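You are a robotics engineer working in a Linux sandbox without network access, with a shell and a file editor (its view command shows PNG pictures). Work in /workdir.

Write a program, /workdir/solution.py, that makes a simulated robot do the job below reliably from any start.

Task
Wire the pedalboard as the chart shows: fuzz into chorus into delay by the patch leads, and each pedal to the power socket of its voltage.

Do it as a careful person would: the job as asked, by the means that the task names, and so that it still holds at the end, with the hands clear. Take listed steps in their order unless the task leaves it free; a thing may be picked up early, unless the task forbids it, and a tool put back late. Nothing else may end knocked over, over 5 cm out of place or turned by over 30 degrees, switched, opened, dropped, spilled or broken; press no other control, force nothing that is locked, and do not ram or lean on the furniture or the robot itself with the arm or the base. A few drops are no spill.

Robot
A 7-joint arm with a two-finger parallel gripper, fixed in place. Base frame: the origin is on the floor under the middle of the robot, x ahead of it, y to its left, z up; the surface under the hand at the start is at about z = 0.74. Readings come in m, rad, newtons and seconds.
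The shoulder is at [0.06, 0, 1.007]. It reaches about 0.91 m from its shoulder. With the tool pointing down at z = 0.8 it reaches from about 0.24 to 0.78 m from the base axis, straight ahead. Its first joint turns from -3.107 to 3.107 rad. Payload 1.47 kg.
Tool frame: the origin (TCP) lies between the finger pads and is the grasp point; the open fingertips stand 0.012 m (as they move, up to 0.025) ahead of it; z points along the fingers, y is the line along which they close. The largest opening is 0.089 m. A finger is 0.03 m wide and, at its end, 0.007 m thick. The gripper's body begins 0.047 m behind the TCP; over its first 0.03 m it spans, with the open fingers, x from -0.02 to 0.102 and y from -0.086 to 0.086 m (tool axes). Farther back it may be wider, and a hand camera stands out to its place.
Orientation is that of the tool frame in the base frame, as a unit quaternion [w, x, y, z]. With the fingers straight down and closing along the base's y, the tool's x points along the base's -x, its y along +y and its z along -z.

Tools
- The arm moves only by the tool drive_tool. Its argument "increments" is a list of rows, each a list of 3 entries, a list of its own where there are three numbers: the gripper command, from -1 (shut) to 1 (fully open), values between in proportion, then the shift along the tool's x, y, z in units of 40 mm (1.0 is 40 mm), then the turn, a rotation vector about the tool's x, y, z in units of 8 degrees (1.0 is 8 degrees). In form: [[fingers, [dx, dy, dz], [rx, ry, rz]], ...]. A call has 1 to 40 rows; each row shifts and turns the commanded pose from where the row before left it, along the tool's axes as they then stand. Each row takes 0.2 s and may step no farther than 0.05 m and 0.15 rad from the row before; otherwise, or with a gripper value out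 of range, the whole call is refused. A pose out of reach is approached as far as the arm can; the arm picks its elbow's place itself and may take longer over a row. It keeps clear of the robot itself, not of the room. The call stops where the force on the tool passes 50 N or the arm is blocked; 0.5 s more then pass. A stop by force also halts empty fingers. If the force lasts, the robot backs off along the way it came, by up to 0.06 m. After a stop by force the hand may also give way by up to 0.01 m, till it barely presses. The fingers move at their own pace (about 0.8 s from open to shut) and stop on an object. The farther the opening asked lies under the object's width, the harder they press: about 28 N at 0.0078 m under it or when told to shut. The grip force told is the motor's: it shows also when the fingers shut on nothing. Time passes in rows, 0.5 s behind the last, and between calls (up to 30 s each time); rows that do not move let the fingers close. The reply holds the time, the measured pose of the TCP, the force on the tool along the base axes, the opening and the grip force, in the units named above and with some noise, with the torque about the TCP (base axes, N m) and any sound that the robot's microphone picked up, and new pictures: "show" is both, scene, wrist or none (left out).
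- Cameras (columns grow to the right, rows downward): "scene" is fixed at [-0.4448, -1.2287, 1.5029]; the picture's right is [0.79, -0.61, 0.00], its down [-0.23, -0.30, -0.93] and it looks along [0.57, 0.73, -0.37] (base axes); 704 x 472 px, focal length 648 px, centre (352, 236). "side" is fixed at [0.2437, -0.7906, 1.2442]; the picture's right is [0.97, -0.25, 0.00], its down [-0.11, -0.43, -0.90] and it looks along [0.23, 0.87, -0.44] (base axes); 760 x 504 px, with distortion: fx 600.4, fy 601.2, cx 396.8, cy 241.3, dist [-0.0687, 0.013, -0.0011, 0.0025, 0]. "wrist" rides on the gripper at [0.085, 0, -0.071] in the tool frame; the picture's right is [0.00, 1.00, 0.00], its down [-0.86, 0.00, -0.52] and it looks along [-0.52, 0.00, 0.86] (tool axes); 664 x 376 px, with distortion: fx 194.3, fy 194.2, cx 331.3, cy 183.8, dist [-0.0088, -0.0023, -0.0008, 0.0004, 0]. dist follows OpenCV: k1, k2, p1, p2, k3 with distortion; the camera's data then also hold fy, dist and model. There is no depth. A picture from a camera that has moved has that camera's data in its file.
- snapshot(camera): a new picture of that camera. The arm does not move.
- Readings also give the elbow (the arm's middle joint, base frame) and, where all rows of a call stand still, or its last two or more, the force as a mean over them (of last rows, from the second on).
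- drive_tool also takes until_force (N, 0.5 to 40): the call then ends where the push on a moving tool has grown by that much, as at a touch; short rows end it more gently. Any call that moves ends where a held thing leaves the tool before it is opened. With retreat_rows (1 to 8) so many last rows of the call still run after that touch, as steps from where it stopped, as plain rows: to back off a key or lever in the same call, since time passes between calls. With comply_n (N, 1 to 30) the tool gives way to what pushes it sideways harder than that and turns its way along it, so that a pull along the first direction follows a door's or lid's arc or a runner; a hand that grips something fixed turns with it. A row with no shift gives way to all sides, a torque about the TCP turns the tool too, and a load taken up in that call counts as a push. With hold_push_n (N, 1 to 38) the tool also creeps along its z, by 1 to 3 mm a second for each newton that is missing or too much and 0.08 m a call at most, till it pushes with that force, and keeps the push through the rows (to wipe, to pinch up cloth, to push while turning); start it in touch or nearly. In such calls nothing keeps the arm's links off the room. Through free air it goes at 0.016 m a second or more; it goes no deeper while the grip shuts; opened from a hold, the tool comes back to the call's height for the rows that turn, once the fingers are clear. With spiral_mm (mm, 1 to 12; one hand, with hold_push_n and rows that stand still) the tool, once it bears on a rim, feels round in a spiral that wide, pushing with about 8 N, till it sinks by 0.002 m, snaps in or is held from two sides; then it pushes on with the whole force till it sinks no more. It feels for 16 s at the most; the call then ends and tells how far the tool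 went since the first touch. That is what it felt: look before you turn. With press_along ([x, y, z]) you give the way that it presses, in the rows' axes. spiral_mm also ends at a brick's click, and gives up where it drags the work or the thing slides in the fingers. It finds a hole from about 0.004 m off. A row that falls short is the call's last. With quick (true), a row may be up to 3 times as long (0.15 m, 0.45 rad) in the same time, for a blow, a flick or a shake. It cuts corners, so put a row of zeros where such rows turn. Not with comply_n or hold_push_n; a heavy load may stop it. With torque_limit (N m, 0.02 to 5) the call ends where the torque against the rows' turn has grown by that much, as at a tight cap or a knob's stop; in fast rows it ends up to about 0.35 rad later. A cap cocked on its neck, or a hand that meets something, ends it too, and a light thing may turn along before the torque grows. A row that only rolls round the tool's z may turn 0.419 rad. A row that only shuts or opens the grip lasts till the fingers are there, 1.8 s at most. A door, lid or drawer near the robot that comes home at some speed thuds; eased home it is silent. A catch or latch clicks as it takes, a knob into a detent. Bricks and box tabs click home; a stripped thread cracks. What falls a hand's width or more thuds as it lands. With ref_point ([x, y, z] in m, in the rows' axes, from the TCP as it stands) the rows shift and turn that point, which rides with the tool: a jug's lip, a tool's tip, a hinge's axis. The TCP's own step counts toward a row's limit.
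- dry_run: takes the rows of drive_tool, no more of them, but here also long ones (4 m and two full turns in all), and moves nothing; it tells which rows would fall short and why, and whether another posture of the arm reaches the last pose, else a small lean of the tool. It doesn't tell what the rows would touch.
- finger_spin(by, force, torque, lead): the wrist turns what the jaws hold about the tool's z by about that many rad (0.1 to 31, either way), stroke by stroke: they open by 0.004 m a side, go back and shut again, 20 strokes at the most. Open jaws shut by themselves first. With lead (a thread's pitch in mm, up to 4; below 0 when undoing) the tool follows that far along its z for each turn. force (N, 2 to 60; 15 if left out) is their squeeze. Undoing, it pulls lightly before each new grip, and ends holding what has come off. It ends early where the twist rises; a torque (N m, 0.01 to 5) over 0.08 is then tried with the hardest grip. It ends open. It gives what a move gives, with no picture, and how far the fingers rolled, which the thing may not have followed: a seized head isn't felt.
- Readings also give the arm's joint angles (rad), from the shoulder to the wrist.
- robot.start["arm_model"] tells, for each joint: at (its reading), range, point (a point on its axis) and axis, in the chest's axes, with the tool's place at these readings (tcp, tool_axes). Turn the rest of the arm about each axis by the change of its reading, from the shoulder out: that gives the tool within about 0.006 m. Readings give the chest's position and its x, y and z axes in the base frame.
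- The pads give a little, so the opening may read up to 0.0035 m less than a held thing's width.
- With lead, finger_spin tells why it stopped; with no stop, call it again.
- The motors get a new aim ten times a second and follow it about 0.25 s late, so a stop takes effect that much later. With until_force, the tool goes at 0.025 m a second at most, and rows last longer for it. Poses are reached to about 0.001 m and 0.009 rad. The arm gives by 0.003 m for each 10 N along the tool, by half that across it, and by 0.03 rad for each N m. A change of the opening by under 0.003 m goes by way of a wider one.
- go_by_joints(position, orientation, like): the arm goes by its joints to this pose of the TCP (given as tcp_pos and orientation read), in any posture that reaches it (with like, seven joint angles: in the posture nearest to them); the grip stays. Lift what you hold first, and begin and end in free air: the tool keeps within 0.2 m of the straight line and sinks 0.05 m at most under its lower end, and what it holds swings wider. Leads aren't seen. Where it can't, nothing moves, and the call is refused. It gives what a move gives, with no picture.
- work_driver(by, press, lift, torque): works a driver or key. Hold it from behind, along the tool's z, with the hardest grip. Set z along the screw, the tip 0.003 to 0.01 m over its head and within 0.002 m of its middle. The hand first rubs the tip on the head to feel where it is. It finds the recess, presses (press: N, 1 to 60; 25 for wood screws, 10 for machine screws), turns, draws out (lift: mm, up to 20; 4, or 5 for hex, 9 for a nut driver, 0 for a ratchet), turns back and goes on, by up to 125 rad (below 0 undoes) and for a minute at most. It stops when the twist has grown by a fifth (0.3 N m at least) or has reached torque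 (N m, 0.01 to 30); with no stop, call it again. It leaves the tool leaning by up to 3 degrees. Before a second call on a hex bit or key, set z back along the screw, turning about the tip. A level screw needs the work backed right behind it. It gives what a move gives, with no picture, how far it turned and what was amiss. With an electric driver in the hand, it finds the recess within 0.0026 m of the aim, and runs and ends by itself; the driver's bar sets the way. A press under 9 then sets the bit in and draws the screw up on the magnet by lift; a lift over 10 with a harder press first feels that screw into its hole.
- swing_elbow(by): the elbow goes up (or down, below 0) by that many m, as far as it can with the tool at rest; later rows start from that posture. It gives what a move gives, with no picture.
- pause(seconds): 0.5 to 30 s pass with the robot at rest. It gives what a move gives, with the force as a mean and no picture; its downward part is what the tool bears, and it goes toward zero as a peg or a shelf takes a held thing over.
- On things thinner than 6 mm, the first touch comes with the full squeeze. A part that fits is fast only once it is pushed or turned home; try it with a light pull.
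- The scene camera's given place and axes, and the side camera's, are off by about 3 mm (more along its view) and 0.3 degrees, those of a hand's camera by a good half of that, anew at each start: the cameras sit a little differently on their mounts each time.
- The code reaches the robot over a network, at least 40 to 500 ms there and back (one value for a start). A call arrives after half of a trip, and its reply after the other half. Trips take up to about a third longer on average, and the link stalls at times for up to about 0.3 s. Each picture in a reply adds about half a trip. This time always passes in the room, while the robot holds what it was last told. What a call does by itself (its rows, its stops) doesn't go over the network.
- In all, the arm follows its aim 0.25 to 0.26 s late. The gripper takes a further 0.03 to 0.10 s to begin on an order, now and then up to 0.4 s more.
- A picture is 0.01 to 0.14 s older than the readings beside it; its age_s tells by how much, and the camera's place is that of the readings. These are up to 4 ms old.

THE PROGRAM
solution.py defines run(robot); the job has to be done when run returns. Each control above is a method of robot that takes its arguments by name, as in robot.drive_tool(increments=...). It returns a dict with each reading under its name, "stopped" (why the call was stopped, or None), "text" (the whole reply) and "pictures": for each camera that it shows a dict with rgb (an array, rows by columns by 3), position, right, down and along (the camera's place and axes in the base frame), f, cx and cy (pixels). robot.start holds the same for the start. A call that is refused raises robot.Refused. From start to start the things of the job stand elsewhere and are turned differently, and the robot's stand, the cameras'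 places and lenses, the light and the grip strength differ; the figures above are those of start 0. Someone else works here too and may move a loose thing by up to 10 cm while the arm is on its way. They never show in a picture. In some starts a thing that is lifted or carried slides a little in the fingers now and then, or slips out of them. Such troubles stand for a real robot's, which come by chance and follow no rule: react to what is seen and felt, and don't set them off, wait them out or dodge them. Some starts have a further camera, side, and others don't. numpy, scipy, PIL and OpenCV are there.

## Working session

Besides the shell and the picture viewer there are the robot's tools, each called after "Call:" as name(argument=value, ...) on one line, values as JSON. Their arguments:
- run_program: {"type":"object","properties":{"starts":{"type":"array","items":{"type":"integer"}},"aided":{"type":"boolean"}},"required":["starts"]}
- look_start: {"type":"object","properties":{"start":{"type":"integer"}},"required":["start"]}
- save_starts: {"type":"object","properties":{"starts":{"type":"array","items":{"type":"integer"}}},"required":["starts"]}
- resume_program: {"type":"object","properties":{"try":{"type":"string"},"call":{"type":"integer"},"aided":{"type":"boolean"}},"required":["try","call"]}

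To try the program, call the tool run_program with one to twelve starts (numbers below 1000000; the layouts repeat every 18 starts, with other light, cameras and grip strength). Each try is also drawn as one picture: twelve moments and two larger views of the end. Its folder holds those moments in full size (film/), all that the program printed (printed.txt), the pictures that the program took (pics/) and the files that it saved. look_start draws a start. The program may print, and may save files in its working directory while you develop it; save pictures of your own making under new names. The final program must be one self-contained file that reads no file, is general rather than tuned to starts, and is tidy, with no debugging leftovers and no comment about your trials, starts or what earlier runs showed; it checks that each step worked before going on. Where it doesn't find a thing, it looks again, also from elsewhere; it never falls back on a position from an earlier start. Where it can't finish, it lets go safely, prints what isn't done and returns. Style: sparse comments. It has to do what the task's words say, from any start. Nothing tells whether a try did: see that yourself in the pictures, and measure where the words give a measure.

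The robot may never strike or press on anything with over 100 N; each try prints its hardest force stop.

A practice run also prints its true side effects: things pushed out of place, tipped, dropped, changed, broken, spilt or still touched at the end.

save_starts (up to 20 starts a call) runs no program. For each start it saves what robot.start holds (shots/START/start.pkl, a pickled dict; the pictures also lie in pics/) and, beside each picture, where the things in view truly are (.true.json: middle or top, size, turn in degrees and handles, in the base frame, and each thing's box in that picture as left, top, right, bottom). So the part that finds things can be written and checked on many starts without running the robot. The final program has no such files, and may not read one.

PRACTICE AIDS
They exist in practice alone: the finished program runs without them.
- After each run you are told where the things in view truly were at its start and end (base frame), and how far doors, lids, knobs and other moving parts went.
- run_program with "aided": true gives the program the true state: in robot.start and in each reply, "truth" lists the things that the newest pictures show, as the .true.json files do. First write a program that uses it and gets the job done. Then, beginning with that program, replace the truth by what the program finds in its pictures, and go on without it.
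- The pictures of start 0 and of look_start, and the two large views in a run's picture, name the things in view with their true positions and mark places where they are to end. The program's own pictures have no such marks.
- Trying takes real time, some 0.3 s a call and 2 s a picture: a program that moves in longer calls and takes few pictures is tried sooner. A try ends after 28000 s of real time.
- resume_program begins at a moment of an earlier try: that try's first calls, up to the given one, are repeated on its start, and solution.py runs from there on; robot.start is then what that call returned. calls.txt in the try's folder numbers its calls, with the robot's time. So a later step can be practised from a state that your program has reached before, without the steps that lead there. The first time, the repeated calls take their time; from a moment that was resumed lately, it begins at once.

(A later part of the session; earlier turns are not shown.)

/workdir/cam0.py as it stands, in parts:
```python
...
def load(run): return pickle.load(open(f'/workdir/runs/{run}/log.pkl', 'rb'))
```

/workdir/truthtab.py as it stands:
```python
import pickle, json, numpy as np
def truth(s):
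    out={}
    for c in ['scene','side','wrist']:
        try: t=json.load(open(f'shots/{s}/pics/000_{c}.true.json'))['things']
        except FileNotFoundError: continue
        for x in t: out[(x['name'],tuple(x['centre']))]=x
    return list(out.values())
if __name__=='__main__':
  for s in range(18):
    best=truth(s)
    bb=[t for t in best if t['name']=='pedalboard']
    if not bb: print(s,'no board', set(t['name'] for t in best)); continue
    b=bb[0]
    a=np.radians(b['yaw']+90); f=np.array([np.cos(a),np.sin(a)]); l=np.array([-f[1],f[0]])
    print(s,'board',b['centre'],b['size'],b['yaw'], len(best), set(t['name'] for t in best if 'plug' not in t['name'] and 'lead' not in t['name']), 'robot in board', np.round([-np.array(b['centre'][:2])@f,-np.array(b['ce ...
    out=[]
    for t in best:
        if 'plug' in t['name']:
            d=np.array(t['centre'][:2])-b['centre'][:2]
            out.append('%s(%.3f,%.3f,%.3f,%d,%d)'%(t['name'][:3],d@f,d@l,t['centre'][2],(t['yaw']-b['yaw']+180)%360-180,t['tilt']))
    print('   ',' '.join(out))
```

View /workdir/tmp/a.png

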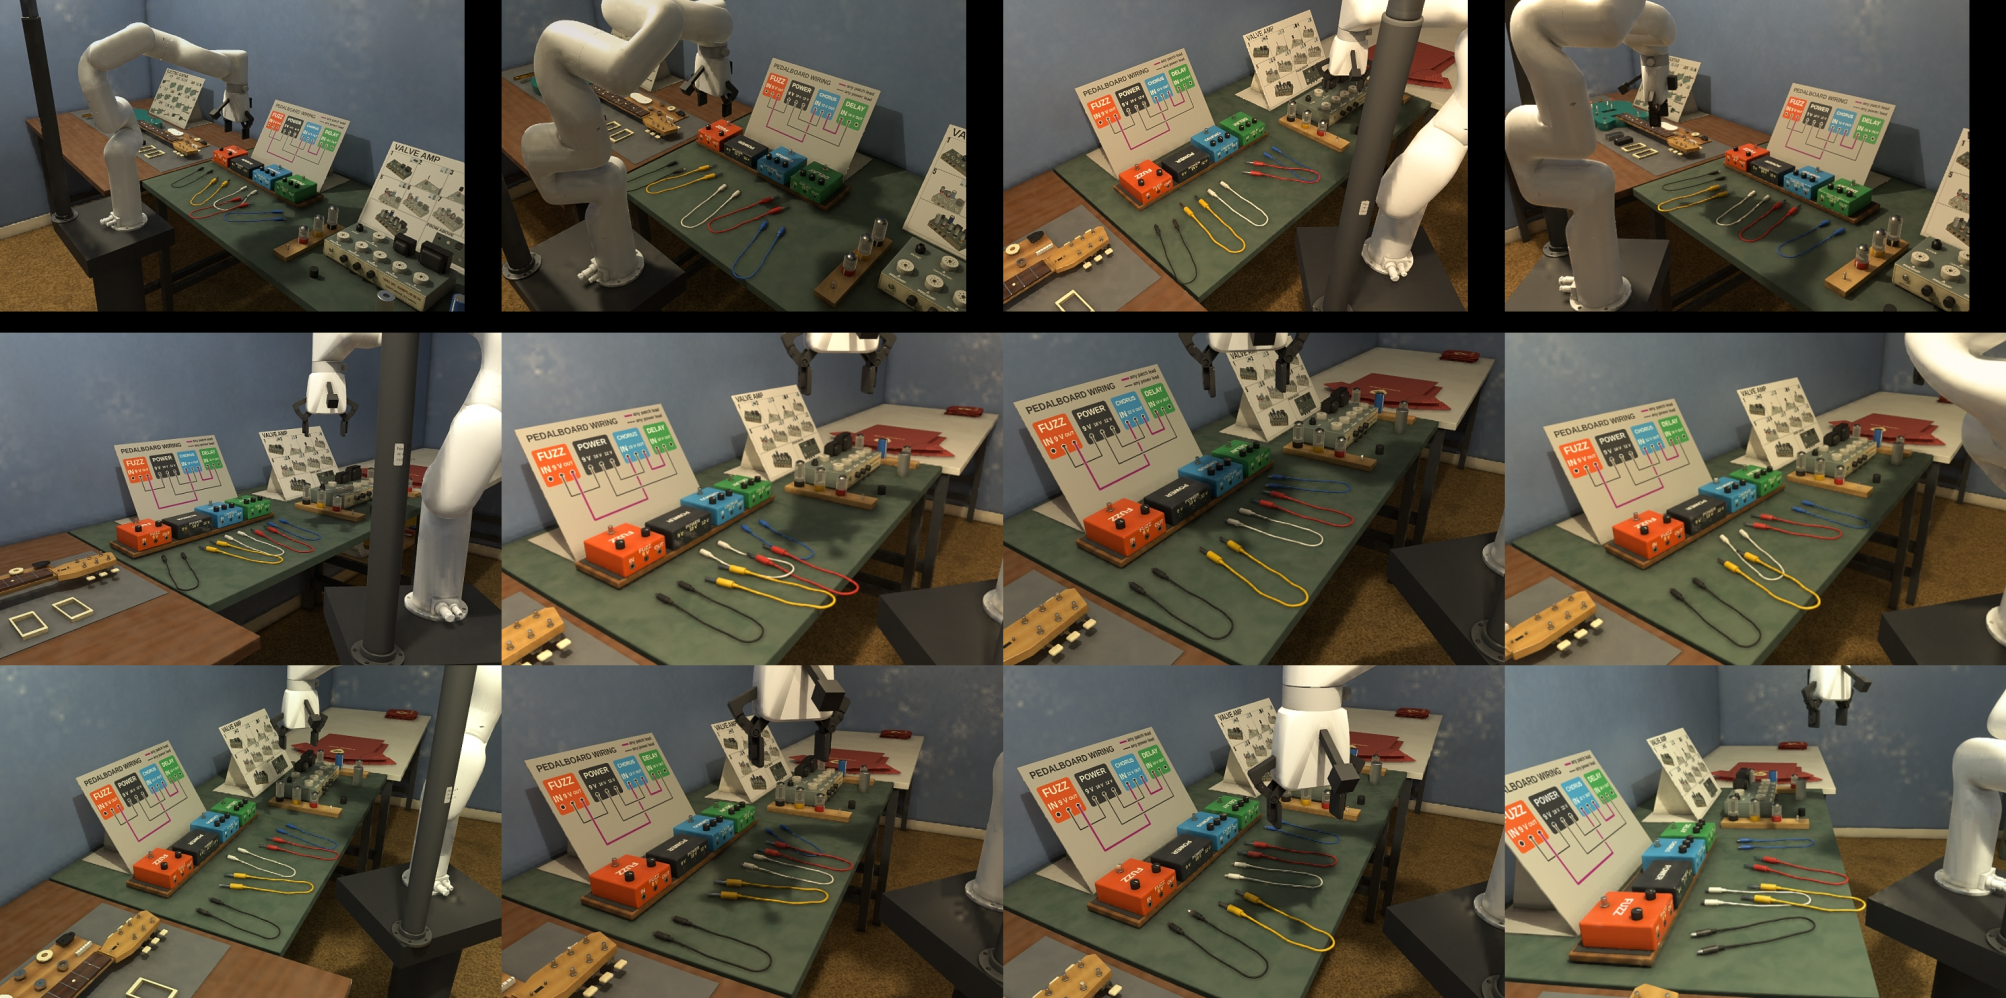

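```bash
cd /workdir; mkdir -p src; cat > src/a_base.py <<'E'
"""Wires the pedalboard: two patch leads and three power leads, guided by the hand camera."""
import cv2
import numpy as np
from scipy import ndimage
from scipy.optimize import least_squares
from scipy.spatial.transform import Rotation

UP = np.array([0.0, 0.0, 1.0])
BENCH = 0.74

# Board axes: x into the sockets, y to the left, origin on the bench under the middle of the socket row.
SOCKETS = {
    'fuzz IN': 0.2375, 'fuzz 9V': 0.2025, 'fuzz OUT': 0.1675,
    'power 9V': 0.1055, 'power 18V': 0.0655, 'power 12V': 0.0255,
    'chorus IN': -0.0375, 'chorus 12V': -0.0725, 'chorus OUT': -0.1075,
    'delay IN': -0.1675, 'delay 18V': -0.2025, 'delay OUT': -0.2375,
}
SOCKET_HEIGHT = 0.038
PEDAL_HEIGHT = 0.066
PEDAL_DEPTH = 0.118
PEDAL_HUES = {0.2025: 13, -0.0725: 197, -0.2025: 122}

FINGER_REACH = 0.025
FULL_OPENING = 0.089
MAST = np.array([-0.13, 0.165])


class Setback(Exception):
    """A step did not work out."""


def unit(heading):
    return np.array([np.cos(heading), np.sin(heading), 0.0])


def wrap(angle):
    return (angle + np.pi) % (2 * np.pi) - np.pi


def spin(rotvec):
    return cv2.Rodrigues(np.asarray(rotvec, float))[0]


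def rotvec(matrix):
    return Rotation.from_matrix(matrix).as_rotvec()


def attitude(heading, pitch=0.0):
    """Tool axes: fingers down, the camera facing along heading, the fingertips swung ahead by pitch."""
    return spin(heading * UP) @ spin([0, -pitch, 0]) @ np.diag([-1.0, 1.0, -1.0])


class View:
    """One picture with its camera; mount is a correction (shift, turn) in the camera's axes."""

    def __init__(self, picture, mount=np.zeros(6)):
        self.picture = picture
        self.rgb = np.ascontiguousarray(picture['rgb'][..., :3])
        u, _, vt = np.linalg.svd(np.array([picture['right'], picture['down'], picture['along']], float))
        self.axes = spin(mount[3:]) @ u @ vt
        self.origin = np.array(picture['position'], float) - mount[:3] @ self.axes
        self.focal = np.array([picture['f'], picture.get('fy', picture['f'])], float)
        self.centre = np.array([picture['cx'], picture['cy']], float)
        self.dist = np.array(picture.get('dist', np.zeros(5)), float)

    def project(self, points):
        q = (np.asarray(points) - self.origin) @ self.axes.T
        depth = np.maximum(q[..., 2], 1e-6)
        x, y = np.clip(q[..., 0] / depth, -2.2, 2.2), np.clip(q[..., 1] / depth, -2.2, 2.2)
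        k1, k2, p1, p2, k3 = self.dist
        r2 = x * x + y * y
        gain = 1 + r2 * (k1 + r2 * (k2 + r2 * k3))
        u = x * gain + 2 * p1 * x * y + p2 * (r2 + 2 * x * x)
        v = y * gain + p1 * (r2 + 2 * y * y) + 2 * p2 * x * y
        return np.where(q[..., 2:] > 0.01, np.stack([u, v], -1) * self.focal + self.centre, -99.0)

    def sample(self, image, points, blank=0.0, order=cv2.INTER_LINEAR):
        uv = self.project(points).astype(np.float32)
        flat = uv.reshape(-1, uv.shape[-2], 2)
        out = cv2.remap(image, flat, None, order, borderMode=cv2.BORDER_CONSTANT, borderValue=[blank] * 4)
        return out.reshape(uv.shape[:-1] + image.shape[2:])


class Board:
    def __init__(self, x, y, heading, bench=BENCH):
        self.origin = np.array([x, y, bench])
        self.heading = heading
        self.axes = spin(heading * UP)

    def point(self, local):
        return np.asarray(local, float) @ self.axes.T + self.origin

    def local(self, point):
        return (np.asarray(point) - self.origin) @ self.axes

    def socket(self, name):
        return self.point([0, SOCKETS[name], SOCKET_HEIGHT])

    def moved(self, ahead, left, turn, up=0.0):
        x, y, z = self.point([ahead, left, up])
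        return Board(x, y, self.heading + turn, z)


def grid(*axes):
    return np.stack(np.meshgrid(*axes, indexing='ij'), -1)


E
cat > src/b_board.py <<'E'
def spot_board(views):
    """Rough pose of the board from the three coloured pedals, or None."""
    cell = 0.005
    ticks = np.arange(-1.1, 1.1, cell)
    plane = grid(ticks, ticks, [BENCH + PEDAL_HEIGHT - 0.005])[:, :, 0]
    cover = {side: 0 for side in PEDAL_HUES}
    for view in views:
        hue, sat, val = cv2.split(cv2.cvtColor(view.rgb.astype(np.float32) / 255, cv2.COLOR_RGB2HSV))
        for side, own in PEDAL_HUES.items():
            off = np.abs((hue - own + 180) % 360 - 180)
            warm = own < 60
            mask = (off < (9 if warm else 22)) & (sat > (0.7 if warm else 0.42)) & (val > 0.08)
            flat = view.sample(mask.astype(np.float32), plane)
            patch = cv2.GaussianBlur(flat, (0, 0), 0.03 / cell) - 0.5 * cv2.GaussianBlur(flat, (0, 0), 0.09 / cell)
            cover[side] = cover[side] + np.maximum(patch, 0) / len(views)
    best = (0.0, None)
    for heading in np.radians(np.arange(-180, 180, 2)):
        score = 1.0
        for side, image in cover.items():
            dx, dy, _ = (unit(heading) * (PEDAL_DEPTH / 2 - 0.01) + unit(heading + np.pi / 2) * side) / cell
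            score = score * cv2.warpAffine(image, np.float32([[1, 0, -dy], [0, 1, -dx]]), image.shape)
        score *= plane[..., :2] @ unit(heading)[:2] > 0.3
        i, j = np.unravel_index(score.argmax(), score.shape)
        if score[i, j] > best[0]:
            best = (score[i, j], Board(ticks[i], ticks[j], heading))
    DEBUG['spot'] = best[0] ** (1 / 3)
    return best[1] if best[0] ** (1 / 3) > 0.15 else None


class RingMap:
    """How ring-like the plane of the socket faces looks around each point, in one view."""
    CELL = 0.0005
    RADIUS = 0.0068

    def __init__(self, view, board, span):
        self.view, self.board = view, board
        self.ys = np.arange(-0.245 - span - self.RADIUS, 0.245 + span + self.RADIUS, self.CELL)
        self.zs = SOCKET_HEIGHT + np.arange(-span - self.RADIUS, span + self.RADIUS, self.CELL)
        points = board.point(grid([0.0], self.ys, self.zs)[0])
        image = np.log(np.maximum(view.sample(view.rgb.astype(np.float32), points, order=cv2.INTER_CUBIC), 0) + 8)
        reach = int(self.RADIUS / self.CELL)
        radius = np.hypot(*np.mgrid[-reach:reach + 1, -reach:reach + 1])
        disc = (radius <= reach).astype(np.float32)
        level = cv2.filter2D(image, -1, disc) ** 2 / disc.sum()
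        total = cv2.filter2D(image * image, -1, disc) - level
        radial = -level
        for inner in np.arange(0, reach, 1.5):
            ring = disc * ((radius >= inner) & (radius < inner + 1.5))
            radial += cv2.filter2D(image, -1, ring) ** 2 / ring.sum()
        inside = cv2.erode(view.sample(np.ones(view.rgb.shape[:2], np.float32), points), disc.astype(np.uint8))
        self.score = radial.sum(-1) / (total.sum(-1) + 0.004 * disc.sum()) * (inside > 0.99)

    def index(self, points):
        eye, local = self.board.local(self.view.origin), self.board.local(points)
        hit = eye + (local - eye) * (eye[0] / (eye[0] - local[..., :1]))
        return np.stack([hit[..., 1] - self.ys[0], hit[..., 2] - self.zs[0]]) / self.CELL

    def peak(self, point, reach):
        """Pixel of the ring's centre near a point, or None."""
        i, j = np.round(self.index(point)).astype(int)
        n = int(reach / self.CELL) + 1
        if min(i, j) < n or i + n >= len(self.ys) or j + n >= len(self.zs):
            return None
        window = self.score[i - n:i + n + 1, j - n:j + n + 1]
        a, b = np.unravel_index(window.argmax(), window.shape)
        if window[a, b] < 0.55 or min(a, b) == 0 or max(a, b) == 2 * n:
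            return None
        fine = [0.5 * (lo - hi) / min(lo - 2 * mid + hi, -1e-6)
                for lo, mid, hi in (window[a - 1:a + 2, b], window[a, b - 1:b + 2])]
        local = [0, self.ys[i - n + a] + fine[0] * self.CELL, self.zs[j - n + b] + fine[1] * self.CELL]
        return self.view.project(self.board.point(local))


def match_sockets(views, board, span=0.03):
    """Slides and turns the socket row to where the views show its rings."""
    maps = [RingMap(view, board, span + 0.02) for view in views]
    shifts = np.arange(-span, span, 0.0015)
    poses = grid(shifts, shifts, np.radians(np.arange(-7, 7, 0.4))).reshape(-1, 3)
    along = np.array(list(SOCKETS.values()))
    local = np.stack([poses[:, :1] - along * np.sin(poses[:, 2:]), poses[:, 1:2] + along * np.cos(poses[:, 2:]),
                      np.full((len(poses), len(along)), SOCKET_HEIGHT)], -1)
    points = board.point(local)
    votes = sum(ndimage.map_coordinates(ndimage.maximum_filter(m.score, 5) ** 3, m.index(points), order=1) for m in maps)
    return board.moved(*poses[votes.sum(1).argmax()])


def sight_sockets(view, board, reach):
    rings = RingMap(view, board, reach + 0.002)
    found = {name: rings.peak(board.socket(name), reach) for name in SOCKETS}
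    return {name: pixel for name, pixel in found.items() if pixel is not None}


def fit_board(views, sightings, board, mount=None, slack=0.02):
    """Best board pose for the sighted sockets; with no mount given, the camera's mount is fitted too."""
    def unpack(x):
        return board.moved(*x[:3], x[3] * (mount is None)), (x[4:] if mount is None else mount)

    def misses(x):
        trial, offset = unpack(x)
        return np.concatenate([View(view.picture, offset).project([trial.socket(name) for name in seen]) - list(seen.values())
                               for view, seen in zip(views, sightings) if seen])

    spread = np.array([slack, slack, slack * 2, 0.001] + [0.002] * 3 + [0.003] * 3)
    fit = least_squares(lambda x: np.r_[misses(x).ravel(), 0.15 * x / spread], np.zeros(10),
                        loss='cauchy', f_scale=0.4, x_scale=1e-3)
    return *unpack(fit.x), np.linalg.norm(misses(fit.x), axis=1)


E
cat > build.sh <<'E'
#!/bin/bash
# dev build: parts + debugging hooks
cd /workdir; ( cat src/a_base.py; echo "DEBUG = {}"; echo; echo; cat src/[b-y]_*.py ) > core.py
E
chmod +x build.sh; ./build.sh; cat > t_spot.py <<'E'
import pickle, time, sys
from core import *
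from truthtab import truth
for s in range(18):
    d=pickle.load(open(f'shots/{s}/start.pkl','rb'))
    out=[]
    for cams in (['scene','wrist','side'],['scene','wrist'],['wrist'],['scene']):
        t=time.time(); b=spot_board([View(d['pictures'][c]) for c in cams])
        out.append('None %.2f'%DEBUG['spot'] if b is None else '(%.3f %.3f %d | %.2f)'%(*b.origin[:2],round(np.degrees(b.heading)),DEBUG['spot']))
    tb=[t for t in truth(s) if t['name']=='pedalboard']
    if tb:
        h=np.radians(tb[0]['yaw']+90); out.append(str(np.round(np.array(tb[0]['centre'])-0.069*unit(h),3)[:2])+str(tb[0]['yaw']+90))
    print(s,*out,'%.1fs'%(time.time()-t))
E
python3 t_spot.py
```

```text
0 (0.555 -0.035 -2 | 0.51) (0.550 -0.025 -2 | 0.53) (0.560 -0.015 -2 | 0.56) (0.540 -0.045 -2 | 0.52) [ 0.579 -0.026]0.0 0.8s
1 (0.550 0.035 0 | 0.54) (0.550 0.025 0 | 0.53) (0.550 0.030 2 | 0.52) (0.550 0.015 0 | 0.54) [0.58  0.026]0.0 1.4s
2 (0.470 0.375 44 | 0.48) (0.465 0.375 44 | 0.43) (0.455 0.400 48 | 0.38) (0.465 0.360 44 | 0.52) 1.0s
3 (0.510 0.475 42 | 0.52) (0.515 0.465 42 | 0.52) (0.510 0.465 42 | 0.54) (0.520 0.470 42 | 0.51) 0.9s
4 (0.435 0.480 44 | 0.52) (0.445 0.470 44 | 0.50) (0.435 0.485 44 | 0.56) (0.465 0.445 44 | 0.51) 1.1s
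5 (0.430 0.405 42 | 0.51) (0.430 0.410 44 | 0.55) (0.425 0.425 44 | 0.58) (0.435 0.395 42 | 0.55) [0.442 0.424]45.0 1.1s
6 (0.385 0.530 42 | 0.51) (0.390 0.520 42 | 0.49) (0.385 0.535 44 | 0.56) (0.405 0.490 44 | 0.48) 1.0s
7 (0.420 0.510 44 | 0.48) (0.410 0.515 46 | 0.47) (0.440 0.485 48 | 0.38) (0.400 0.525 46 | 0.60) 1.1s
8 (0.400 0.445 42 | 0.47) (0.390 0.460 42 | 0.45) None 0.00 (0.385 0.470 44 | 0.60) 0.9s
9 (0.420 0.450 44 | 0.49) (0.430 0.435 42 | 0.48) (0.420 0.430 42 | 0.47) (0.445 0.430 46 | 0.52) 0.8s
10 (0.545 0.430 42 | 0.51) (0.555 0.420 42 | 0.52) (0.550 0.420 42 | 0.55) (0.575 0.415 42 | 0.50) 1.3s
11 (0.400 0.465 44 | 0.57) (0.410 0.460 44 | 0.57) (0.405 0.460 46 | 0.58) (0.410 0.460 42 | 0.56) 0.8s
12 (0.400 0.510 46 | 0.53) (0.400 0.500 46 | 0.51) (0.385 0.505 48 | 0.51) (0.420 0.490 44 | 0.56) 0.7s
13 (0.555 -0.055 0 | 0.53) (0.555 -0.065 0 | 0.54) (0.550 -0.060 2 | 0.54) (0.555 -0.075 0 | 0.55) [ 0.573 -0.067]3.0 0.9s
14 (0.420 0.500 46 | 0.52) (0.420 0.495 46 | 0.49) (0.415 0.505 46 | 0.54) (0.455 0.465 48 | 0.49) 0.8s
15 (0.420 0.420 44 | 0.50) (0.415 0.425 44 | 0.49) (0.400 0.435 48 | 0.50) (0.425 0.415 42 | 0.52) 0.7s
16 (0.495 0.485 44 | 0.53) (0.480 0.495 44 | 0.51) (0.465 0.500 44 | 0.54) (0.510 0.480 46 | 0.54) 0.7s
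17 (0.500 0.485 42 | 0.50) (0.500 0.485 42 | 0.54) (0.490 0.495 42 | 0.59) (0.520 0.470 42 | 0.55) [0.526 0.497]43.0 0.7s
```

```bash
cd /workdir; sed -i 's|(PEDAL_DEPTH / 2 - 0.01)|PEDAL_DEPTH / 4|' src/b_board.py
cat > src/d_hand.py <<'E'
class Arm:
    """Kinematics, used to choose a posture in which the wrist has room to turn."""

    def __init__(self, start):
        model, chest = start['arm_model'], np.array(start['chest position'])
        self.zero, self.limits = np.array(model['at']), np.array(model['range'])
        self.points, self.axes = np.array(model['point']) + chest, np.array(model['axis'])
        self.tcp, self.tool = np.array(model['tcp']) + chest, np.array(model['tool_axes']).T

    def forward(self, joints):
        turn, shift, places = np.eye(3), np.zeros(3), []
        for point, axis, angle in zip(self.points, self.axes, joints - self.zero):
            places.append(turn @ point + shift)
            turn = turn @ spin(axis * angle)
            shift = places[-1] - turn @ point
        return turn @ self.tcp + shift, turn @ self.tool, places

    def swivel(self, joints):
        """How far the elbow is swung to the left of straight up."""
        places = self.forward(joints)[2]
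        reach, elbow = places[5] - places[1], places[3] - places[1]
        left = np.cross(UP, reach)
        return np.arctan2(elbow @ left, elbow @ np.cross(reach, left) / np.linalg.norm(reach))

    def solve(self, position, axes, swivel, side):
        """Joints for a pose, the last one unwound from its stop on that side; None if there are none."""
        def miss(joints):
            tcp, tool, _ = self.forward(joints)
            return np.r_[tcp - position, 0.2 * rotvec(axes.T @ tool), 0.1 * (self.swivel(joints) - swivel)]

        bearing = np.arctan2(position[1], position[0] - self.points[1][0])
        lean = np.sign(swivel)
        twist = wrap(np.arctan2(-axes[1, 0], -axes[0, 0]) - bearing)
        seed = [bearing + 0.8 * lean, 0.8, -1.1 * lean, 1.8, 0.6 * lean, 1.1, side * np.pi - 0.5 * lean - twist]
        fit = least_squares(miss, seed, method='lm', xtol=1e-4, max_nfev=300)
        elbow, shoulder = self.forward(fit.x)[2][3][:2], self.points[1][:2]
        upper_arm = shoulder + np.linspace(0, 1, 6)[:, None] * (elbow - shoulder)
        clear = np.linalg.norm(upper_arm - MAST, axis=1).min() > 0.145
        free = np.all((fit.x > self.limits[:, 0] + 0.08) & (fit.x < self.limits[:, 1] - 0.08))
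        return fit.x if fit.cost < 1e-6 and clear and free else None

    def postures(self, poses):
        """Every (swivel, side) that serves all the poses, the plainest first."""
        for swivel in np.radians([30, 45, 60, 75, 88]):
            for side in (-1, 1):
                if all(self.solve(*pose, side * swivel, side) is not None for pose in poses):
                    yield side * swivel, side


class Hand:
    def __init__(self, robot):
        self.robot, self.reading = robot, robot.start
        self.arm = Arm(robot.start)
        self.command = float(np.clip(2 * robot.start['opening'] / FULL_OPENING - 1, -1, 1))
        self.mount = np.zeros(6)

    @property
    def position(self):
        return np.array(self.reading['tcp_pos'], float)

    @property
    def axes(self):
        w, x, y, z = self.reading['orientation']
        return Rotation.from_quat([x, y, z, w]).as_matrix()

    @property
    def force(self):
        return np.array(self.reading.get('mean force', self.reading['wrist_force']), float)

    def rows(self, poses, pace):
        rows, here, facing = [], self.position, self.axes
        for position, axes in poses:
            shift, turn = position - here, rotvec(facing.T @ axes)
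            n = int(max(np.linalg.norm(shift) / pace, np.linalg.norm(turn) / min(0.13, max(5 * pace, 0.02)))) + 1
            for i in range(n):
                step = (facing @ spin(turn * i / n)).T @ shift / n
                rows.append([self.command, (step / 0.04).tolist(), (turn / n / np.radians(8)).tolist()])
            here, facing = position, axes
        return rows

    def drive(self, rows, **options):
        for first in range(0, len(rows), 40):
            self.reading = self.robot.drive_tool(increments=rows[first:first + 40], **options)
            if self.reading['stopped']:
                return False
        return True

    def rest(self, count):
        return [[self.command, [0, 0, 0], [0, 0, 0]]] * count

    def travel(self, *poses, pace=0.04, **options):
        """Straight lines through the poses; tells whether the hand got there unhindered."""
        return self.drive(self.rows(poses, pace), **options)

    def settle(self, position, axes, within=0.0005, tries=4):
        for attempt in range(tries):
            if np.linalg.norm(self.position - position) < within and np.linalg.norm(rotvec(self.axes.T @ axes)) < 0.006:
                break
            self.drive(self.rows([(position, axes)], 0.02) + self.rest(1))

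    def fingers(self, opening):
        self.command = 2 * opening / FULL_OPENING - 1
        self.drive(self.rest(1))

    def look(self):
        self.drive(self.rest(1), show='wrist')
        return View(self.reading['pictures']['wrist'], self.mount)

    def prepare(self, poses, safe):
        """Takes up a posture that serves all the poses, changing it at the safe pose if need be."""
        joints = np.array(self.reading['joint angles'])
        now = self.arm.swivel(joints)
        for side in (-1, 1):
            same = self.arm.solve(self.position, self.axes, now, side)
            if same is not None and np.abs(same - joints).max() < 0.3:
                if all(self.arm.solve(*pose, now, side) is not None for pose in poses):
                    return True
        for swivel, side in self.arm.postures(poses):
            position, axes = safe(side)
            like = self.arm.solve(position, axes, swivel, side)
            if like is None:
                continue
            self.travel((np.r_[self.position[:2], max(self.position[2], position[2] - 0.04)], self.axes))
            try:
                self.reading = self.robot.go_by_joints(
                    position=position.tolist(), like=like.tolist(),
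                    orientation=Rotation.from_matrix(axes).as_quat()[[3, 0, 1, 2]].tolist())
                return True
            except self.robot.Refused as e:
                print('refused', e)
                continue
        return False


E
./build.sh; cat > t_kin.py <<'E'
import pickle, time
from core import *
from cam0 import load
d=pickle.load(open('shots/0/start.pkl','rb')); arm=Arm(d)
for t,r in load('006_start0')[::4]:
    p,R,pl=arm.forward(np.array(r['joint angles'])); print(np.round((p-r['tcp_pos'])*1000,1), np.round(pl[3]-r['elbow'],3), round(np.degrees(arm.swivel(np.array(r['joint angles'])))))
for name,b in [('near',Board(0.579,-0.026,0)),('far',Board(0.57,0.445,np.radians(42))),('left',Board(0.405,0.545,np.radians(44)))]:
    for s in ['fuzz 9V','power 9V','chorus IN','delay 18V']:
        t=time.time()
        p=b.socket(s)-0.018*unit(b.heading)+0.02*UP
        ins=[(p,attitude(b.heading)),(p-0.06*unit(b.heading),attitude(b.heading))]
        print(name,s,round(np.hypot(*p[:2]),3),[(round(np.degrees(w)),sd) for w,sd in arm.postures(ins)],'%.1fs'%(time.time()-t))
E
python3 t_kin.py; python3 - <<'E'
from truthtab import *
for s in (8,9,11,2,7,10):
    print(s,[(t['name'],t['centre'],t.get('size'),t.get('foot_top_z')) for t in truth(s) if 'plug' not in t['name'] and 'lead' not in t['name']])
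E
```

```text
[ 0.3  0.3 -0.1] [-0.001  0.     0.   ] 1
[ 0.4 -0.2  0.1] [ 0.    -0.    -0.001] 103
[ 0.1 -0.  -0.5] [-0.001  0.001 -0.003] 101
[ 0.2 -0.2  0.1] [-0. -0.  0.] 94
[-0.7 -1.  -0.4] [-0.001 -0.003 -0.001] 107
[ 0.1  0.2 -0.2] [ 0.    -0.003 -0.002] -10
[-0.5  0.3 -0.3] [ 0.     0.002 -0.001] -103
near fuzz 9V 0.588 [(-30, -1), (-45, -1), (45, 1), (-60, -1), (60, 1), (-75, -1), (75, 1), (-88, -1), (88, 1)] 0.5s
near power 9V 0.567 [(-30, -1), (30, 1), (-45, -1), (45, 1), (-60, -1), (60, 1), (-75, -1), (75, 1), (-88, -1), (88, 1)] 0.5s
near chorus IN 0.565 [(-30, -1), (30, 1), (-45, -1), (45, 1), (-60, -1), (60, 1), (-75, -1), (75, 1), (-88, -1), (88, 1)] 0.5s
near delay 18V 0.606 [(30, 1), (45, 1), (-60, -1), (60, 1), (-75, -1), (75, 1), (-88, -1), (88, 1)] 0.5s
far fuzz 9V 0.72 [(-30, -1), (-45, -1), (-60, -1), (-75, -1), (-88, -1)] 0.4s
far power 9V 0.705 [(-30, -1), (-45, -1), (45, 1), (-60, -1), (60, 1), (-75, -1), (75, 1), (-88, -1), (88, 1)] 0.5s
far chorus IN 0.709 [(-30, -1), (30, 1), (-45, -1), (45, 1), (-60, -1), (60, 1), (-75, -1), (75, 1), (-88, -1), (88, 1)] 0.5s
far delay 18V 0.748 [(30, 1), (45, 1), (60, 1), (75, 1), (88, 1)] 0.4s
left fuzz 9V 0.723 [(-30, -1), (-45, -1), (-60, -1), (-75, -1), (-88, -1)] 0.5s
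left power 9V 0.687 [(-30, -1), (-45, -1), (-60, -1), (-75, -1), (-88, -1)] 0.4s
left chorus IN 0.656 [(-30, -1), (30, 1), (-45, -1), (45, 1), (-60, -1), (60, 1), (-75, -1), (75, 1), (-88, -1), (88, 1)] 0.5s
left delay 18V 0.658 [(-30, -1), (30, 1), (-45, -1), (45, 1), (-60, -1), (60, 1), (-75, -1), (75, 1), (-88, -1), (88, 1)] 0.5s
8 [('short valve', [0.595, 0.073, 0.78], [0.032, 0.032, 0.071], [0.744, 0.816])]
9 [('short valve', [0.63, 0.037, 0.78], [0.032, 0.032, 0.071], [0.744, 0.816])]
11 [('short valve', [0.595, 0.073, 0.78], [0.032, 0.032, 0.071], [0.744, 0.816])]
2 [('fuse', [0.619, -0.044, 0.759], [0.006, 0.006, 0.032], [0.743, 0.775])]
7 [('fuse', [0.584, 0.062, 0.759], [0.006, 0.006, 0.032], [0.743, 0.775])]
10 [('fuse', [0.69, 0.027, 0.759], [0.006, 0.006, 0.032], [0.743, 0.775])]
```

```bash
cd /workdir; cat > dev1.py <<'E'
import pickle, time
from core import *
KINDS={'patch':dict(r=0.007,front=0.006,pin=0.030),'power':dict(r=0.006,front=0.0135,pin=0.0095)}
LINKS=[('yellow','patch','fuzz OUT','chorus IN'),('red','patch','chorus OUT','delay IN'),('black','power','fuzz 9V','power 9V'),
       ('white','power','power 12V','chorus 12V'),('blue','power','power 18V','delay 18V')]
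class Rec:
    def __init__(s,robot): s.r=robot; s.start=robot.start; s.Refused=robot.Refused; s.log=[('start',robot.start)]; s.tag=''
    def __getattr__(s,n):
        def f(**k):
            out=getattr(s.r,n)(**k)
            if n!='dry_run': s.log.append((s.tag,out))
            return out
        return f
def axis_of(t):
    y=np.radians(t['yaw']+90); ti=np.radians(t['tilt'])
    return np.array([np.cos(y)*np.sin(ti),np.sin(y)*np.sin(ti),np.cos(ti)])
class Job:
    def __init__(s,robot):
        s.robot=robot; s.hand=Hand(robot)
    def pose(s,x,y,z,turn=0,pitch=0): return s.board.point([x,y,z]),attitude(s.board.heading+turn,pitch)
    def safe(s,side): return s.pose(-0.16,0,0.24,side*0.3)
    def survey(s):
        h=s.hand; s.robot.tag='survey'
        s.board=spot_board([View(p) for p in s.robot.start['pictures'].values()])
        stations=[s.pose(-0.09,0.15,0.11,0,0.3),s.pose(-0.09,-0.1,0.11,-0.1,0.3),s.pose(-0.05,-0.17,0.07,-0.1),s.pose(-0.06,-0.05,0.07,-0.7),s.pose(-0.08,0.05,0.1,-0.6,0.4),s.pose(-0.06,0.05,0.07,0.25),s.pose(-0.05,0.2,0.07,0)]
        print('prepare',h.prepare(stations,s.safe))
        h.travel(s.pose(-0.13,0,0.18,-0.1)); v=h.look(); b=spot_board([v]); print('rough',s.board.origin,s.board.heading,b.origin,b.heading); s.board=b
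        views=[]
        for x,y,z,t,p in [(-0.11,0.15,0.11,0,0.3),(-0.11,-0.1,0.11,-0.1,0.3)]:
            h.travel(s.pose(x,y,z,t,p)); views.append(h.look())
        s.board=match_sockets(views,s.board); print('match',s.board.origin,s.board.heading)
        for x,y,z,t,p in [(-0.05,-0.17,0.07,-0.1,0),(-0.06,-0.05,0.07,-0.7,0),(-0.08,0.05,0.1,-0.6,0.4),(-0.06,0.05,0.07,0.25,0),(-0.05,0.2,0.07,0,0)]:
            h.travel(s.pose(x,y,z,t,p)); views.append(h.look()); print('   J',h.reading['joint angles'])
        for reach in (0.005,0.002):
            seen=[sight_sockets(View(v.picture,h.mount),s.board,reach) for v in views]
            s.board,h.mount,miss=fit_board(views,seen,s.board)
            print('fit',s.board.origin.round(4),round(np.degrees(s.board.heading),2),(h.mount*1000).round(2),[len(x) for x in seen],np.percentile(miss,[50,90]).round(2))
    def plugs(s,colour):
        return [t for t in s.hand.reading.get('truth',[]) if t['name'].startswith(colour) and 'plug' in t['name']]
    def overview(s):
        h=s.hand; s.robot.tag='overview'
        h.travel((np.r_[h.position[:2],max(0.86,h.position[2])],h.axes))
        side=np.sign(h.reading['joint angles'][6])
        for y in ((0.12,-0.12) if s.board.local(h.position)[1]>0 else (-0.12,0.12)):
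            h.travel(s.pose(-0.04,y,0.17,0.1*side)); h.look()
            yield
    def held(s,colour,tag):
        h=s.hand; s.robot.tag=tag; h.look()
        c=sorted(s.plugs(colour),key=lambda t:np.linalg.norm(t['centre']-h.position))
        if not c: print('   ',tag,'not in truth',h.reading['opening']); return None
        t=c[0]; loc=h.axes.T@(t['centre']-h.position); ax=h.axes.T@axis_of(t)
        print('   ',tag,'in hand mm',(loc*1000).round(1),'axis',ax.round(2),'open',h.reading['opening'],h.reading['grip_force'],'F',h.force)
        return (loc,ax) if np.linalg.norm(loc)<0.05 and h.reading['opening']>0.008 else None
    def end(s,colour,kind,name,left):
        h=s.hand; K=KINDS[kind]; found={}
        for _ in s.overview():
            for t in s.plugs(colour): found[tuple(np.round(t['centre'],2))]=t
        free=[t for t in found.values() if not (t['centre'][2]>0.77 and s.board.local(t['centre'])[0]>-0.02)]
        print(name,colour,[(s.board.local(t['centre']).round(3).tolist(),round(np.degrees(wrap(np.radians(t['yaw']+90)-s.board.heading))),t['tilt']) for t in free])
        if not free: raise Setback('no plug')
        t=max(free,key=lambda t:s.board.local(t['centre'])[1]*(1 if left else -1))
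        n=unit(s.board.heading)
        for attempt in range(3):
            hd=np.radians(t['yaw']+90); c=np.array(t['centre']); g=c+unit(hd)*(K['front']-0.018); g[2]=max(c[2]+0.0205,0.7665)
            if not h.prepare([(g,attitude(hd)),(s.board.socket(name)-0.018*n+0.02*UP,attitude(s.board.heading))],s.safe): raise Setback('posture')
            s.robot.tag='hover'; h.command=2*(2*K['r']+0.016)/FULL_OPENING-1
            h.travel((g+0.07*UP+0.035*unit(hd),attitude(hd))); h.look()
            h.travel((g+0.045*UP,attitude(hd))); h.look()
            t2=min(s.plugs(colour) or [t],key=lambda q:np.linalg.norm(q['centre']-c))
            if np.linalg.norm(t2['centre']-c)<0.003: break
            print('   MOVED',t['centre'],t2['centre']); t=t2
        h.settle(g+0.045*UP,attitude(hd),0.001)
        s.robot.tag='down'
        ok=h.travel((g+0.006*UP,attitude(hd)),pace=0.005,until_force=5); 
        if ok: ok=h.travel((g,attitude(hd)),pace=0.002,until_force=5)
        print('    down',ok,((h.position-g)*1000).round(1),'J',h.reading['joint angles']); h.look()
        h.fingers(0); s.held(colour,'shut')
        h.travel((h.position+0.055*UP,h.axes),pace=0.015)
        if not s.held(colour,'lift'): raise Setback('lost')
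        R=attitude(s.board.heading); S=s.board.socket(name)
        front=S-n*(0.018+K['pin']+0.012)+0.02*UP
        h.travel((front+0.025*UP-0.02*n,R),(front+0.02*UP,R),(front,R),pace=0.015)
        got=s.held(colour,'front')
        if not got: raise Setback('lost')
        loc,ax=got
        R=attitude(s.board.heading,np.arcsin(ax[2])*(abs(ax[2])>0.03))
        tip=loc+ax*(K['front']+K['pin']); tip[1]=0
        h.settle(S-n*0.008-R@tip,R); h.settle(S-n*0.003-R@tip,R,0.0004)
        print('    aim err',(s.board.axes.T@(h.position+h.axes@tip-S)*1000).round(1)); s.held(colour,'aim')
        s.robot.tag='push'; t0=h.reading['time']
        h.drive(h.rest(10),hold_push_n=16,spiral_mm=5,press_along=(h.axes.T@n).tolist())
        print('    push',(s.board.axes.T@(h.position+h.axes@tip-S)*1000).round(1),h.force,'%.1fs'%(h.reading['time']-t0),[l for l in h.reading['text'].split('\n') if l.split(':')[0] not in h.reading or 'stopped' in l], [k for k in h.reading if k not in s.robot.start])
        s.held(colour,'pushed')
        h.fingers(2*K['r']+0.010); h.look()
        p=h.position
        h.travel((p-0.008*n,h.axes),pace=0.004); print('    back',(s.board.axes.T@(h.position-p)*1000).round(1))
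        h.travel((h.position+0.05*UP-0.005*n,R),pace=0.015); s.robot.tag='after'; h.look()
        t=min(s.plugs(colour) or [t],key=lambda q:np.linalg.norm(q['centre']-S))
        print('    seated',((s.board.local(t['centre']+axis_of(t)*K['front'])-s.board.local(S))*1000).round(1),t['tilt'])
def run(robot):
    robot=Rec(robot); j=Job(robot)
    try:
        j.survey()
        for colour,kind,a,b in LINKS:
            for name,left in ((a,True),(b,False)):
                for attempt in range(3):
                    try: j.end(colour,kind,name,left); break
                    except Setback as e:
                        print('   SETBACK',e); j.hand.fingers(0.03)
        for _ in j.overview(): pass
    finally:
        pickle.dump(dict(log=robot.log,board=(*j.board.origin,j.board.heading),mount=j.hand.mount),open('log.pkl','wb'))
E
cat > solution.py <<'E'
import sys
sys.path.insert(0, '/workdir')
from dev1 import run
E
```

```text
(no output)
```

Call:
run_program(starts=[0], aided=true)

```text
start 0: the program ran to its end; ended at 789 s after 432 calls; force stops 0; side effects: none; picture: runs/007_start0/film.png
truly, at the start (base frame, m): yellow patch lead middle [0.376, 0.001, 0.743]; yellow patch plug middle [0.479, 0.079, 0.747], turned -64.0 degrees; yellow patch plug middle [0.501, 0.032, 0.747], turned -64.0 degrees; red patch lead middle [0.328, -0.113, 0.743]; red patch plug middle [0.457, -0.109, 0.747], turned -100.0 degrees; red patch plug middle [0.448, -0.161, 0.747], turned -100.0 degrees; black power lead middle [0.4, 0.16, 0.742]; black power plug middle [0.502, 0.214, 0.746], turned -75.0 degrees; black power plug middle [0.515, 0.164, 0.746], turned -75.0 degrees; white power lead middle [0.426, -0.101, 0.743]; white power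 plug middle [0.53, -0.05, 0.746], turned -81.0 degrees; white power plug middle [0.538, -0.102, 0.746], turned -81.0 degrees; blue power lead middle [0.399, -0.224, 0.742]; blue power plug middle [0.505, -0.269, 0.746], turned -126.0 degrees; blue power plug middle [0.474, -0.311, 0.746], turned -126.0 degrees; pedalboard middle [0.648, -0.026, 0.781], turned -90.0 degrees
truly, at the end (base frame, m): yellow patch lead middle [0.494, 0.101, 0.759]; yellow patch plug middle [0.615, 0.196, 0.778], turned -94.0 degrees; yellow patch plug middle [0.6, -0.009, 0.778], turned -95.0 degrees; red patch lead middle [0.468, -0.094, 0.76]; red patch plug middle [0.594, -0.078, 0.778], turned -95.0 degrees; red patch plug middle [0.588, -0.138, 0.778], turned -95.0 degrees; black power lead middle [0.48, 0.239, 0.751]; black power plug middle [0.612, 0.231, 0.778], turned -95.0 degrees; black power plug middle [0.542, 0.151, 0.746], turned -113.0 degrees; white power lead middle [0.451, -0.06, 0.744]; white power plug middle [0.551, -0.001, 0.746], turned -85.0 degrees; white power plug middle [0.57, -0.098, 0.746], turned -99.0 degrees; blue power lead middle [0.484, -0.087, 0.759]; blue power plug middle [0.568, 0.047, 0.751], turned -59.0 degrees; blue power plug middle [0.57, -0.228, 0.746], turned -134.0 degrees; pedalboard middle [0.677, 0.02, 0.781], turned -95.0 degrees
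-0.4 20.3] axis [-1.   -0.01  0.02] open 0.0118 27.2 F [ 0.03  0.19 -0.22]
    push [11.4  0.1 -0.3] [-7.72 -1.37  1.98] 7.0s ['stopped in row 10: it sank and bears again, or is held from two sides; the commanded pose is now the measured one'] ['mean force', "joints allow a turn about the tool's z of", 'the tool went since the first touch', 'heard', 'stopped in row 10']
    pushed in hand mm [-4.7  0.4 19.9] axis [-1.   -0.01 -0.1 ] open 0.0118 28.4 F [-0.62 -0.96  0.81]
    back [-7.8  0.7 -0.8]
    seated [  5.1  -4.5 -32.6] 90
power 18V blue [([-0.072, -0.246, 0.005], -36, 90), ([-0.103, -0.289, 0.005], -36, 90)]
    down True [-1.1  0.6  0. ] J [-1.328, 0.656, 0.831, 2.025, -0.71, 0.771, -2.576]
    shut in hand mm [-5.4  0.1 20.7] axis [-1. -0.  0.] open 0.0121 27.2 F [ 0.3  -0.14  0.09]
    lift in hand mm [-5.9  0.3 20.5] axis [-1. -0.  0.] open 0.0121 28.2 F [ 0.16 -0.2  -0.64]
    front in hand mm [-5.6 -0.1 20.7] axis [-1.   -0.01 -0.  ] open 0.0121 28.0 F [ 0.    0.   -0.03]
    aim err [-3.6 -0.1  0.1]
    aim in hand mm [-5.9  0.4 20.3] axis [-1.   -0.01 -0.  ] open 0.0121 28.1 F [-0.34 -0.1  -0.04]
    push [31.6  5.4 -4.3] [-7.06  0.46 -0.06] 19.8s [] ['mean force', "joints allow a turn about the tool's z of", 'the tool went since the first touch']
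    pushed in hand mm [-5.7  0.3 20.2] axis [-1.    0.   -0.03] open 0.0121 28.1 F [-7.87 -0.08 -1.91]
    back [-2.8 -0.9  2.9]
    seated [  1.2   6.9 -24. ] 70
delay 18V blue [([-0.01, 0.067, 0.009], 25, 70), ([-0.112, -0.225, 0.005], -80, 90)]
    down True [-0.3  0.1  0.9] J [-1.606, 0.723, 1.094, 2.173, -0.923, 0.829, -1.662]
    shut in hand mm [-4.5  0.4 21.5] axis [-1.   -0.01  0.  ] open 0.0119 27.8 F [0.09 0.27 0.11]
    lift in hand mm [-4.   0.3 21.3] axis [-1.   -0.01  0.  ] open 0.0119 28.0 F [-0.08  0.22  0.13]
    front in hand mm [-3.9 -0.2 21.9] axis [-1.   -0.01 -0.01] open 0.0119 27.9 F [-0.17 -0.03 -0.17]
    aim err [-3.4  0.4 -0.6]
    aim in hand mm [-4.  -0.1 20.9] axis [-1.   -0.01 -0.  ] open 0.0119 28.2 F [ 0.02 -0.07  0.21]
    push [20.1 -5.  -1.4] [-6.56  0.68  0.51] 6.9s ['stopped in row 10: it sank and bears again, or is held from two sides; the commanded pose is now the measured one'] ['mean force', "joints allow a turn about the tool's z of", 'the tool went since the first touch', 'stopped in row 10']
    pushed in hand mm [-3.5 -0.  21.1] axis [-1.    0.   -0.08] open 0.0119 28.4 F [-1.54  0.66 -0.36]
    back [-8.1 -0.1 -0.6]
    seated [  2.5 -11.8 -32.6] 90
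```

```bash
cd /workdir; cut -c1-260 runs/007_start0/printed.txt | head -75
```

```text
prepare True
rough [ 0.575 -0.04   0.74 ] -0.03490658503988659 [ 0.6   -0.005  0.74 ] 0.13962634015954636
match [ 0.57535036 -0.02361169  0.74      ] 0.017453292519943292
   J [-1.41, 0.691, 1.122, 2.03, -0.794, 0.937, -2.918]
   J [-1.234, 0.499, 1.105, 2.225, -0.653, 0.792, -2.145]
   J [-1.742, 0.124, 1.819, 2.557, -0.92, 0.445, -1.689]
   J [-1.148, 0.62, 1.251, 2.231, -0.801, 0.876, -2.786]
   J [-0.661, 0.644, 1.11, 2.087, -0.766, 0.89, -2.264]
fit [ 0.5787 -0.023   0.7406] -0.42 [-0.21 -1.12  1.    3.99 -1.38  1.81] [9, 8, 6, 7, 8, 8, 7] [0.15 0.3 ]
fit [ 0.5788 -0.023   0.7406] -0.42 [-0.17 -1.19  1.04  4.13 -1.57  1.68] [9, 12, 7, 8, 8, 7, 7] [0.17 0.35]
fuzz OUT yellow [([-0.101, 0.101, 0.006], 26, 90), ([-0.078, 0.054, 0.006], 26, 90)]
    down True [1.  0.2 1. ] J [-1.07, 0.627, 1.21, 2.381, -0.935, 0.754, -2.754]
    shut in hand mm [-10.7  -0.6  21.7] axis [-1. -0.  0.] open 0.0147 27.8 F [-0.21 -0.09 -0.05]
    lift in hand mm [-10.7  -0.2  21.1] axis [-1. -0.  0.] open 0.0147 27.7 F [-0.18  0.06 -0.01]
    front in hand mm [-10.9   0.   21.9] axis [-1.    0.01  0.  ] open 0.0147 28.1 F [ 0.02 -0.03 -0.12]
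    aim err [-3.7  0.8 -1.2]
    aim in hand mm [-10.6  -0.5  21.8] axis [-1.   -0.01 -0.  ] open 0.0147 28.0 F [-0.26 -0.09 -0.41]
    push [28.4  0.6 -3.2] [-8.1  -0.25  1.04] 8.9s ['stopped in row 10: it sank and bears again, or is held from two sides; the commanded pose is now the measured one'] ['mean force', "joints allow a turn about the tool's z of", 'the tool went since the first 
    pushed in hand mm [-10.4   0.1  20.4] axis [-1.    0.   -0.07] open 0.0147 28.2 F [-0.91  0.26 -0.53]
    back [-7.8 -0.9  0.2]
    seated [-2.   0.5 -0.6] 90
chorus IN yellow [([-0.071, 0.049, 0.006], -28, 90)]
    down True [ 0.2  0.4 -0.6] J [-0.955, 0.513, 0.998, 2.32, -0.737, 0.661, -2.049]
    shut in hand mm [-11.9  -0.3  20. ] axis [-1.  0.  0.] open 0.0145 28.0 F [-0.19  0.   -0.11]
    lift in hand mm [-11.8   0.4  20.2] axis [-1.  0.  0.] open 0.0145 27.7 F [0.11 0.11 0.02]
    front in hand mm [-11.9  -0.6  19.6] axis [-1.   -0.01 -0.  ] open 0.0145 27.7 F [ 0.22  0.1  -0.17]
    aim err [-2.9 -0.4  1.1]
    aim in hand mm [-12.1  -0.5  19.9] axis [-1.   -0.01  0.01] open 0.0141 27.5 F [-0.29 -0.1  -0.17]
    push [29.3  0.4 -1.2] [-7.46  1.11  0.05] 8.6s ['stopped in row 10: it sank and bears again, or is held from two sides; the commanded pose is now the measured one'] ['mean force', "joints allow a turn about the tool's z of", 'the tool went since the first 
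    pushed in hand mm [-11.    0.2  19.3] axis [-1.    0.   -0.06] open 0.0141 27.5 F [-0.71  0.77 -0.45]
    back [-7.3  0.  -0.1]
    seated [-1.5  0.4 -0.6] 90
chorus OUT red [([-0.121, -0.087, 0.006], -10, 90), ([-0.13, -0.139, 0.006], -10, 90)]
    down True [-0.7 -0.3 -0.9] J [-1.499, 0.49, 1.162, 2.454, -0.805, 0.644, -2.66]
    shut in hand mm [-12.9  -0.4  19.7] axis [-1. -0. -0.] open 0.0145 27.5 F [-0.26 -0.02 -0.29]
    lift in hand mm [-12.1   0.1  19.5] axis [-1. -0. -0.] open 0.0145 27.7 F [ 0.16  0.06 -0.34]
    front in hand mm [-12.9  -0.2  19.4] axis [-1.   -0.01  0.  ] open 0.0145 29.0 F [ 0.04 -0.16 -0.3 ]
    aim err [-3.1  0.2  0.2]
    aim in hand mm [-13.    0.   19.2] axis [-1.   -0.01  0.  ] open 0.0145 28.0 F [ 0.14 -0.21  0.04]
    push [27.9  0.4 -1.5] [-7.72  0.45  1.  ] 8.0s ['stopped in row 10: it sank and bears again, or is held from two sides; the commanded pose is now the measured one'] ['mean force', "joints allow a turn about the tool's z of", 'the tool went since the first 
    pushed in hand mm [-12.9   0.1  18.9] axis [-1.    0.01 -0.07] open 0.0145 27.5 F [-0.78  0.25 -0.6 ]
    back [-8.3 -0.2  0.2]
    seated [-2.   0.5 -0.6] 90
delay IN red [([-0.064, -0.189, 0.006], -19, 90)]
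    down True [ 0.3 -1.1  0.1] J [0.454, 0.632, -0.922, 2.122, 0.756, 0.756, 2.512]
    shut in hand mm [-11.6   0.   20.8] axis [-1.   -0.01  0.  ] open 0.014 28.3 F [ 0.   -0.19  0.03]
    lift in hand mm [-11.3  -0.2  20.6] axis [-1.   -0.01 -0.  ] open 0.014 28.1 F [ 0.08  0.05 -0.1 ]
    front in hand mm [-11.6   0.2  20.6] axis [-1.   -0.01 -0.  ] open 0.014 28.0 F [ 0.06 -0.17 -0.21]
    aim err [-2.6  0.4 -0.1]
    aim in hand mm [-11.6  -0.   20.9] axis [-1.    0.    0.01] open 0.014 27.6 F [-0.06 -0.06 -0.5 ]
    push [29.3  0.6 -1.2] [-6.58  0.17  1.29] 6.7s ['stopped in row 10: it sank and bears again, or is held from two sides; the commanded pose is now the measured one'] ['mean force', "joints allow a turn about the tool's z of", 'the tool went since the first 
    pushed in hand mm [-11.8   0.1  20.1] axis [-1.   -0.02 -0.05] open 0.014 28.0 F [-0.18  0.04 -0.48]
    back [-7.8 -0.4 -0.2]
    seated [-0.6  0.4 -0.6] 90
fuzz 9V black [([-0.079, 0.236, 0.005], 15, 90), ([-0.065, 0.187, 0.005], 15, 90)]
    down True [ 0.  -0.1 -0.1] J [-2.473, -0.398, 2.925, 2.176, 0.157, 0.583, -3.063]
    shut in hand mm [-4.4  0.1 20.5] axis [-1.  0.  0.] open 0.0119 27.8 F [-0.03  0.38  0.1 ]
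    lift in hand mm [-4.4 -0.2 20.7] axis [-1.  0.  0.] open 0.0119 28.2 F [-0.07  0.31  0.2 ]
    front in hand mm [-3.9  0.3 20.5] axis [-1.    0.01 -0.  ] open 0.0119 28.0 F [-0.08  0.01  0.12]
    aim err [-3.5  0.5 -0.6]
    aim in hand mm [-4.1 -0.1 20.5] axis [-1.    0.01 -0.  ] open 0.0119 27.8 F [-0.05 -0.35 -0.32]
    push [ 9.4  0.6 -1.2] [-6.82  0.09  1.47] 4.0s ['stopped in row 10: it sank and bears again, or is held from two sides; the commanded pose is now the measured one'] ['mean force', "joints allow a turn about the tool's z of", 'the tool went since the first 
    pushed in hand mm [-4.2  0.1 19.7] axis [-1.    0.   -0.07] open 0.0119 27.9 F [-1.05 -0.02 -0.39]
    back [-7.4  0.2 -0.4]
    seated [ 0.2  0.5 -0.4] 89
power 9V black [([-0.056, 0.183, 0.005], 23, 90)]
    down False [ 0.   1.8 37.8] J [-0.658, 0.574, 1.042, 2.129, -0.689, 0.826, -2.728]
    shut in hand mm [-51.2   0.8  25.4] axis [-0.91 -0.4  -0.  ] open 0.0002 21.1 F [ 0.03 -0.4  -0.2 ]
    lift in hand mm [-51.    0.4  79.3] axis [-0.91 -0.41 -0.  ] open 0.0002 20.6 F [-0.13  0.08  0.05]
   SETBACK lost
power 9V black [([-0.055, 0.183, 0.005], 23, 90)]
    down False [-0.6  1.1 38.4] J [-0.661, 0.572, 1.045, 2.129, -0.689, 0.826, -2.726]
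    shut in hand mm [-51.    1.   26.1] axis [-0.91 -0.4   0.  ] open 0.0 22.3 F [ 0.11 -0.14 -0.22]
    lift in hand mm [-51.1   0.2  81.6] axis [-0.91 -0.4   0.  ] open 0.0 22.4 F [ 0.19  0.02 -0.26]
   SETBACK lost
```

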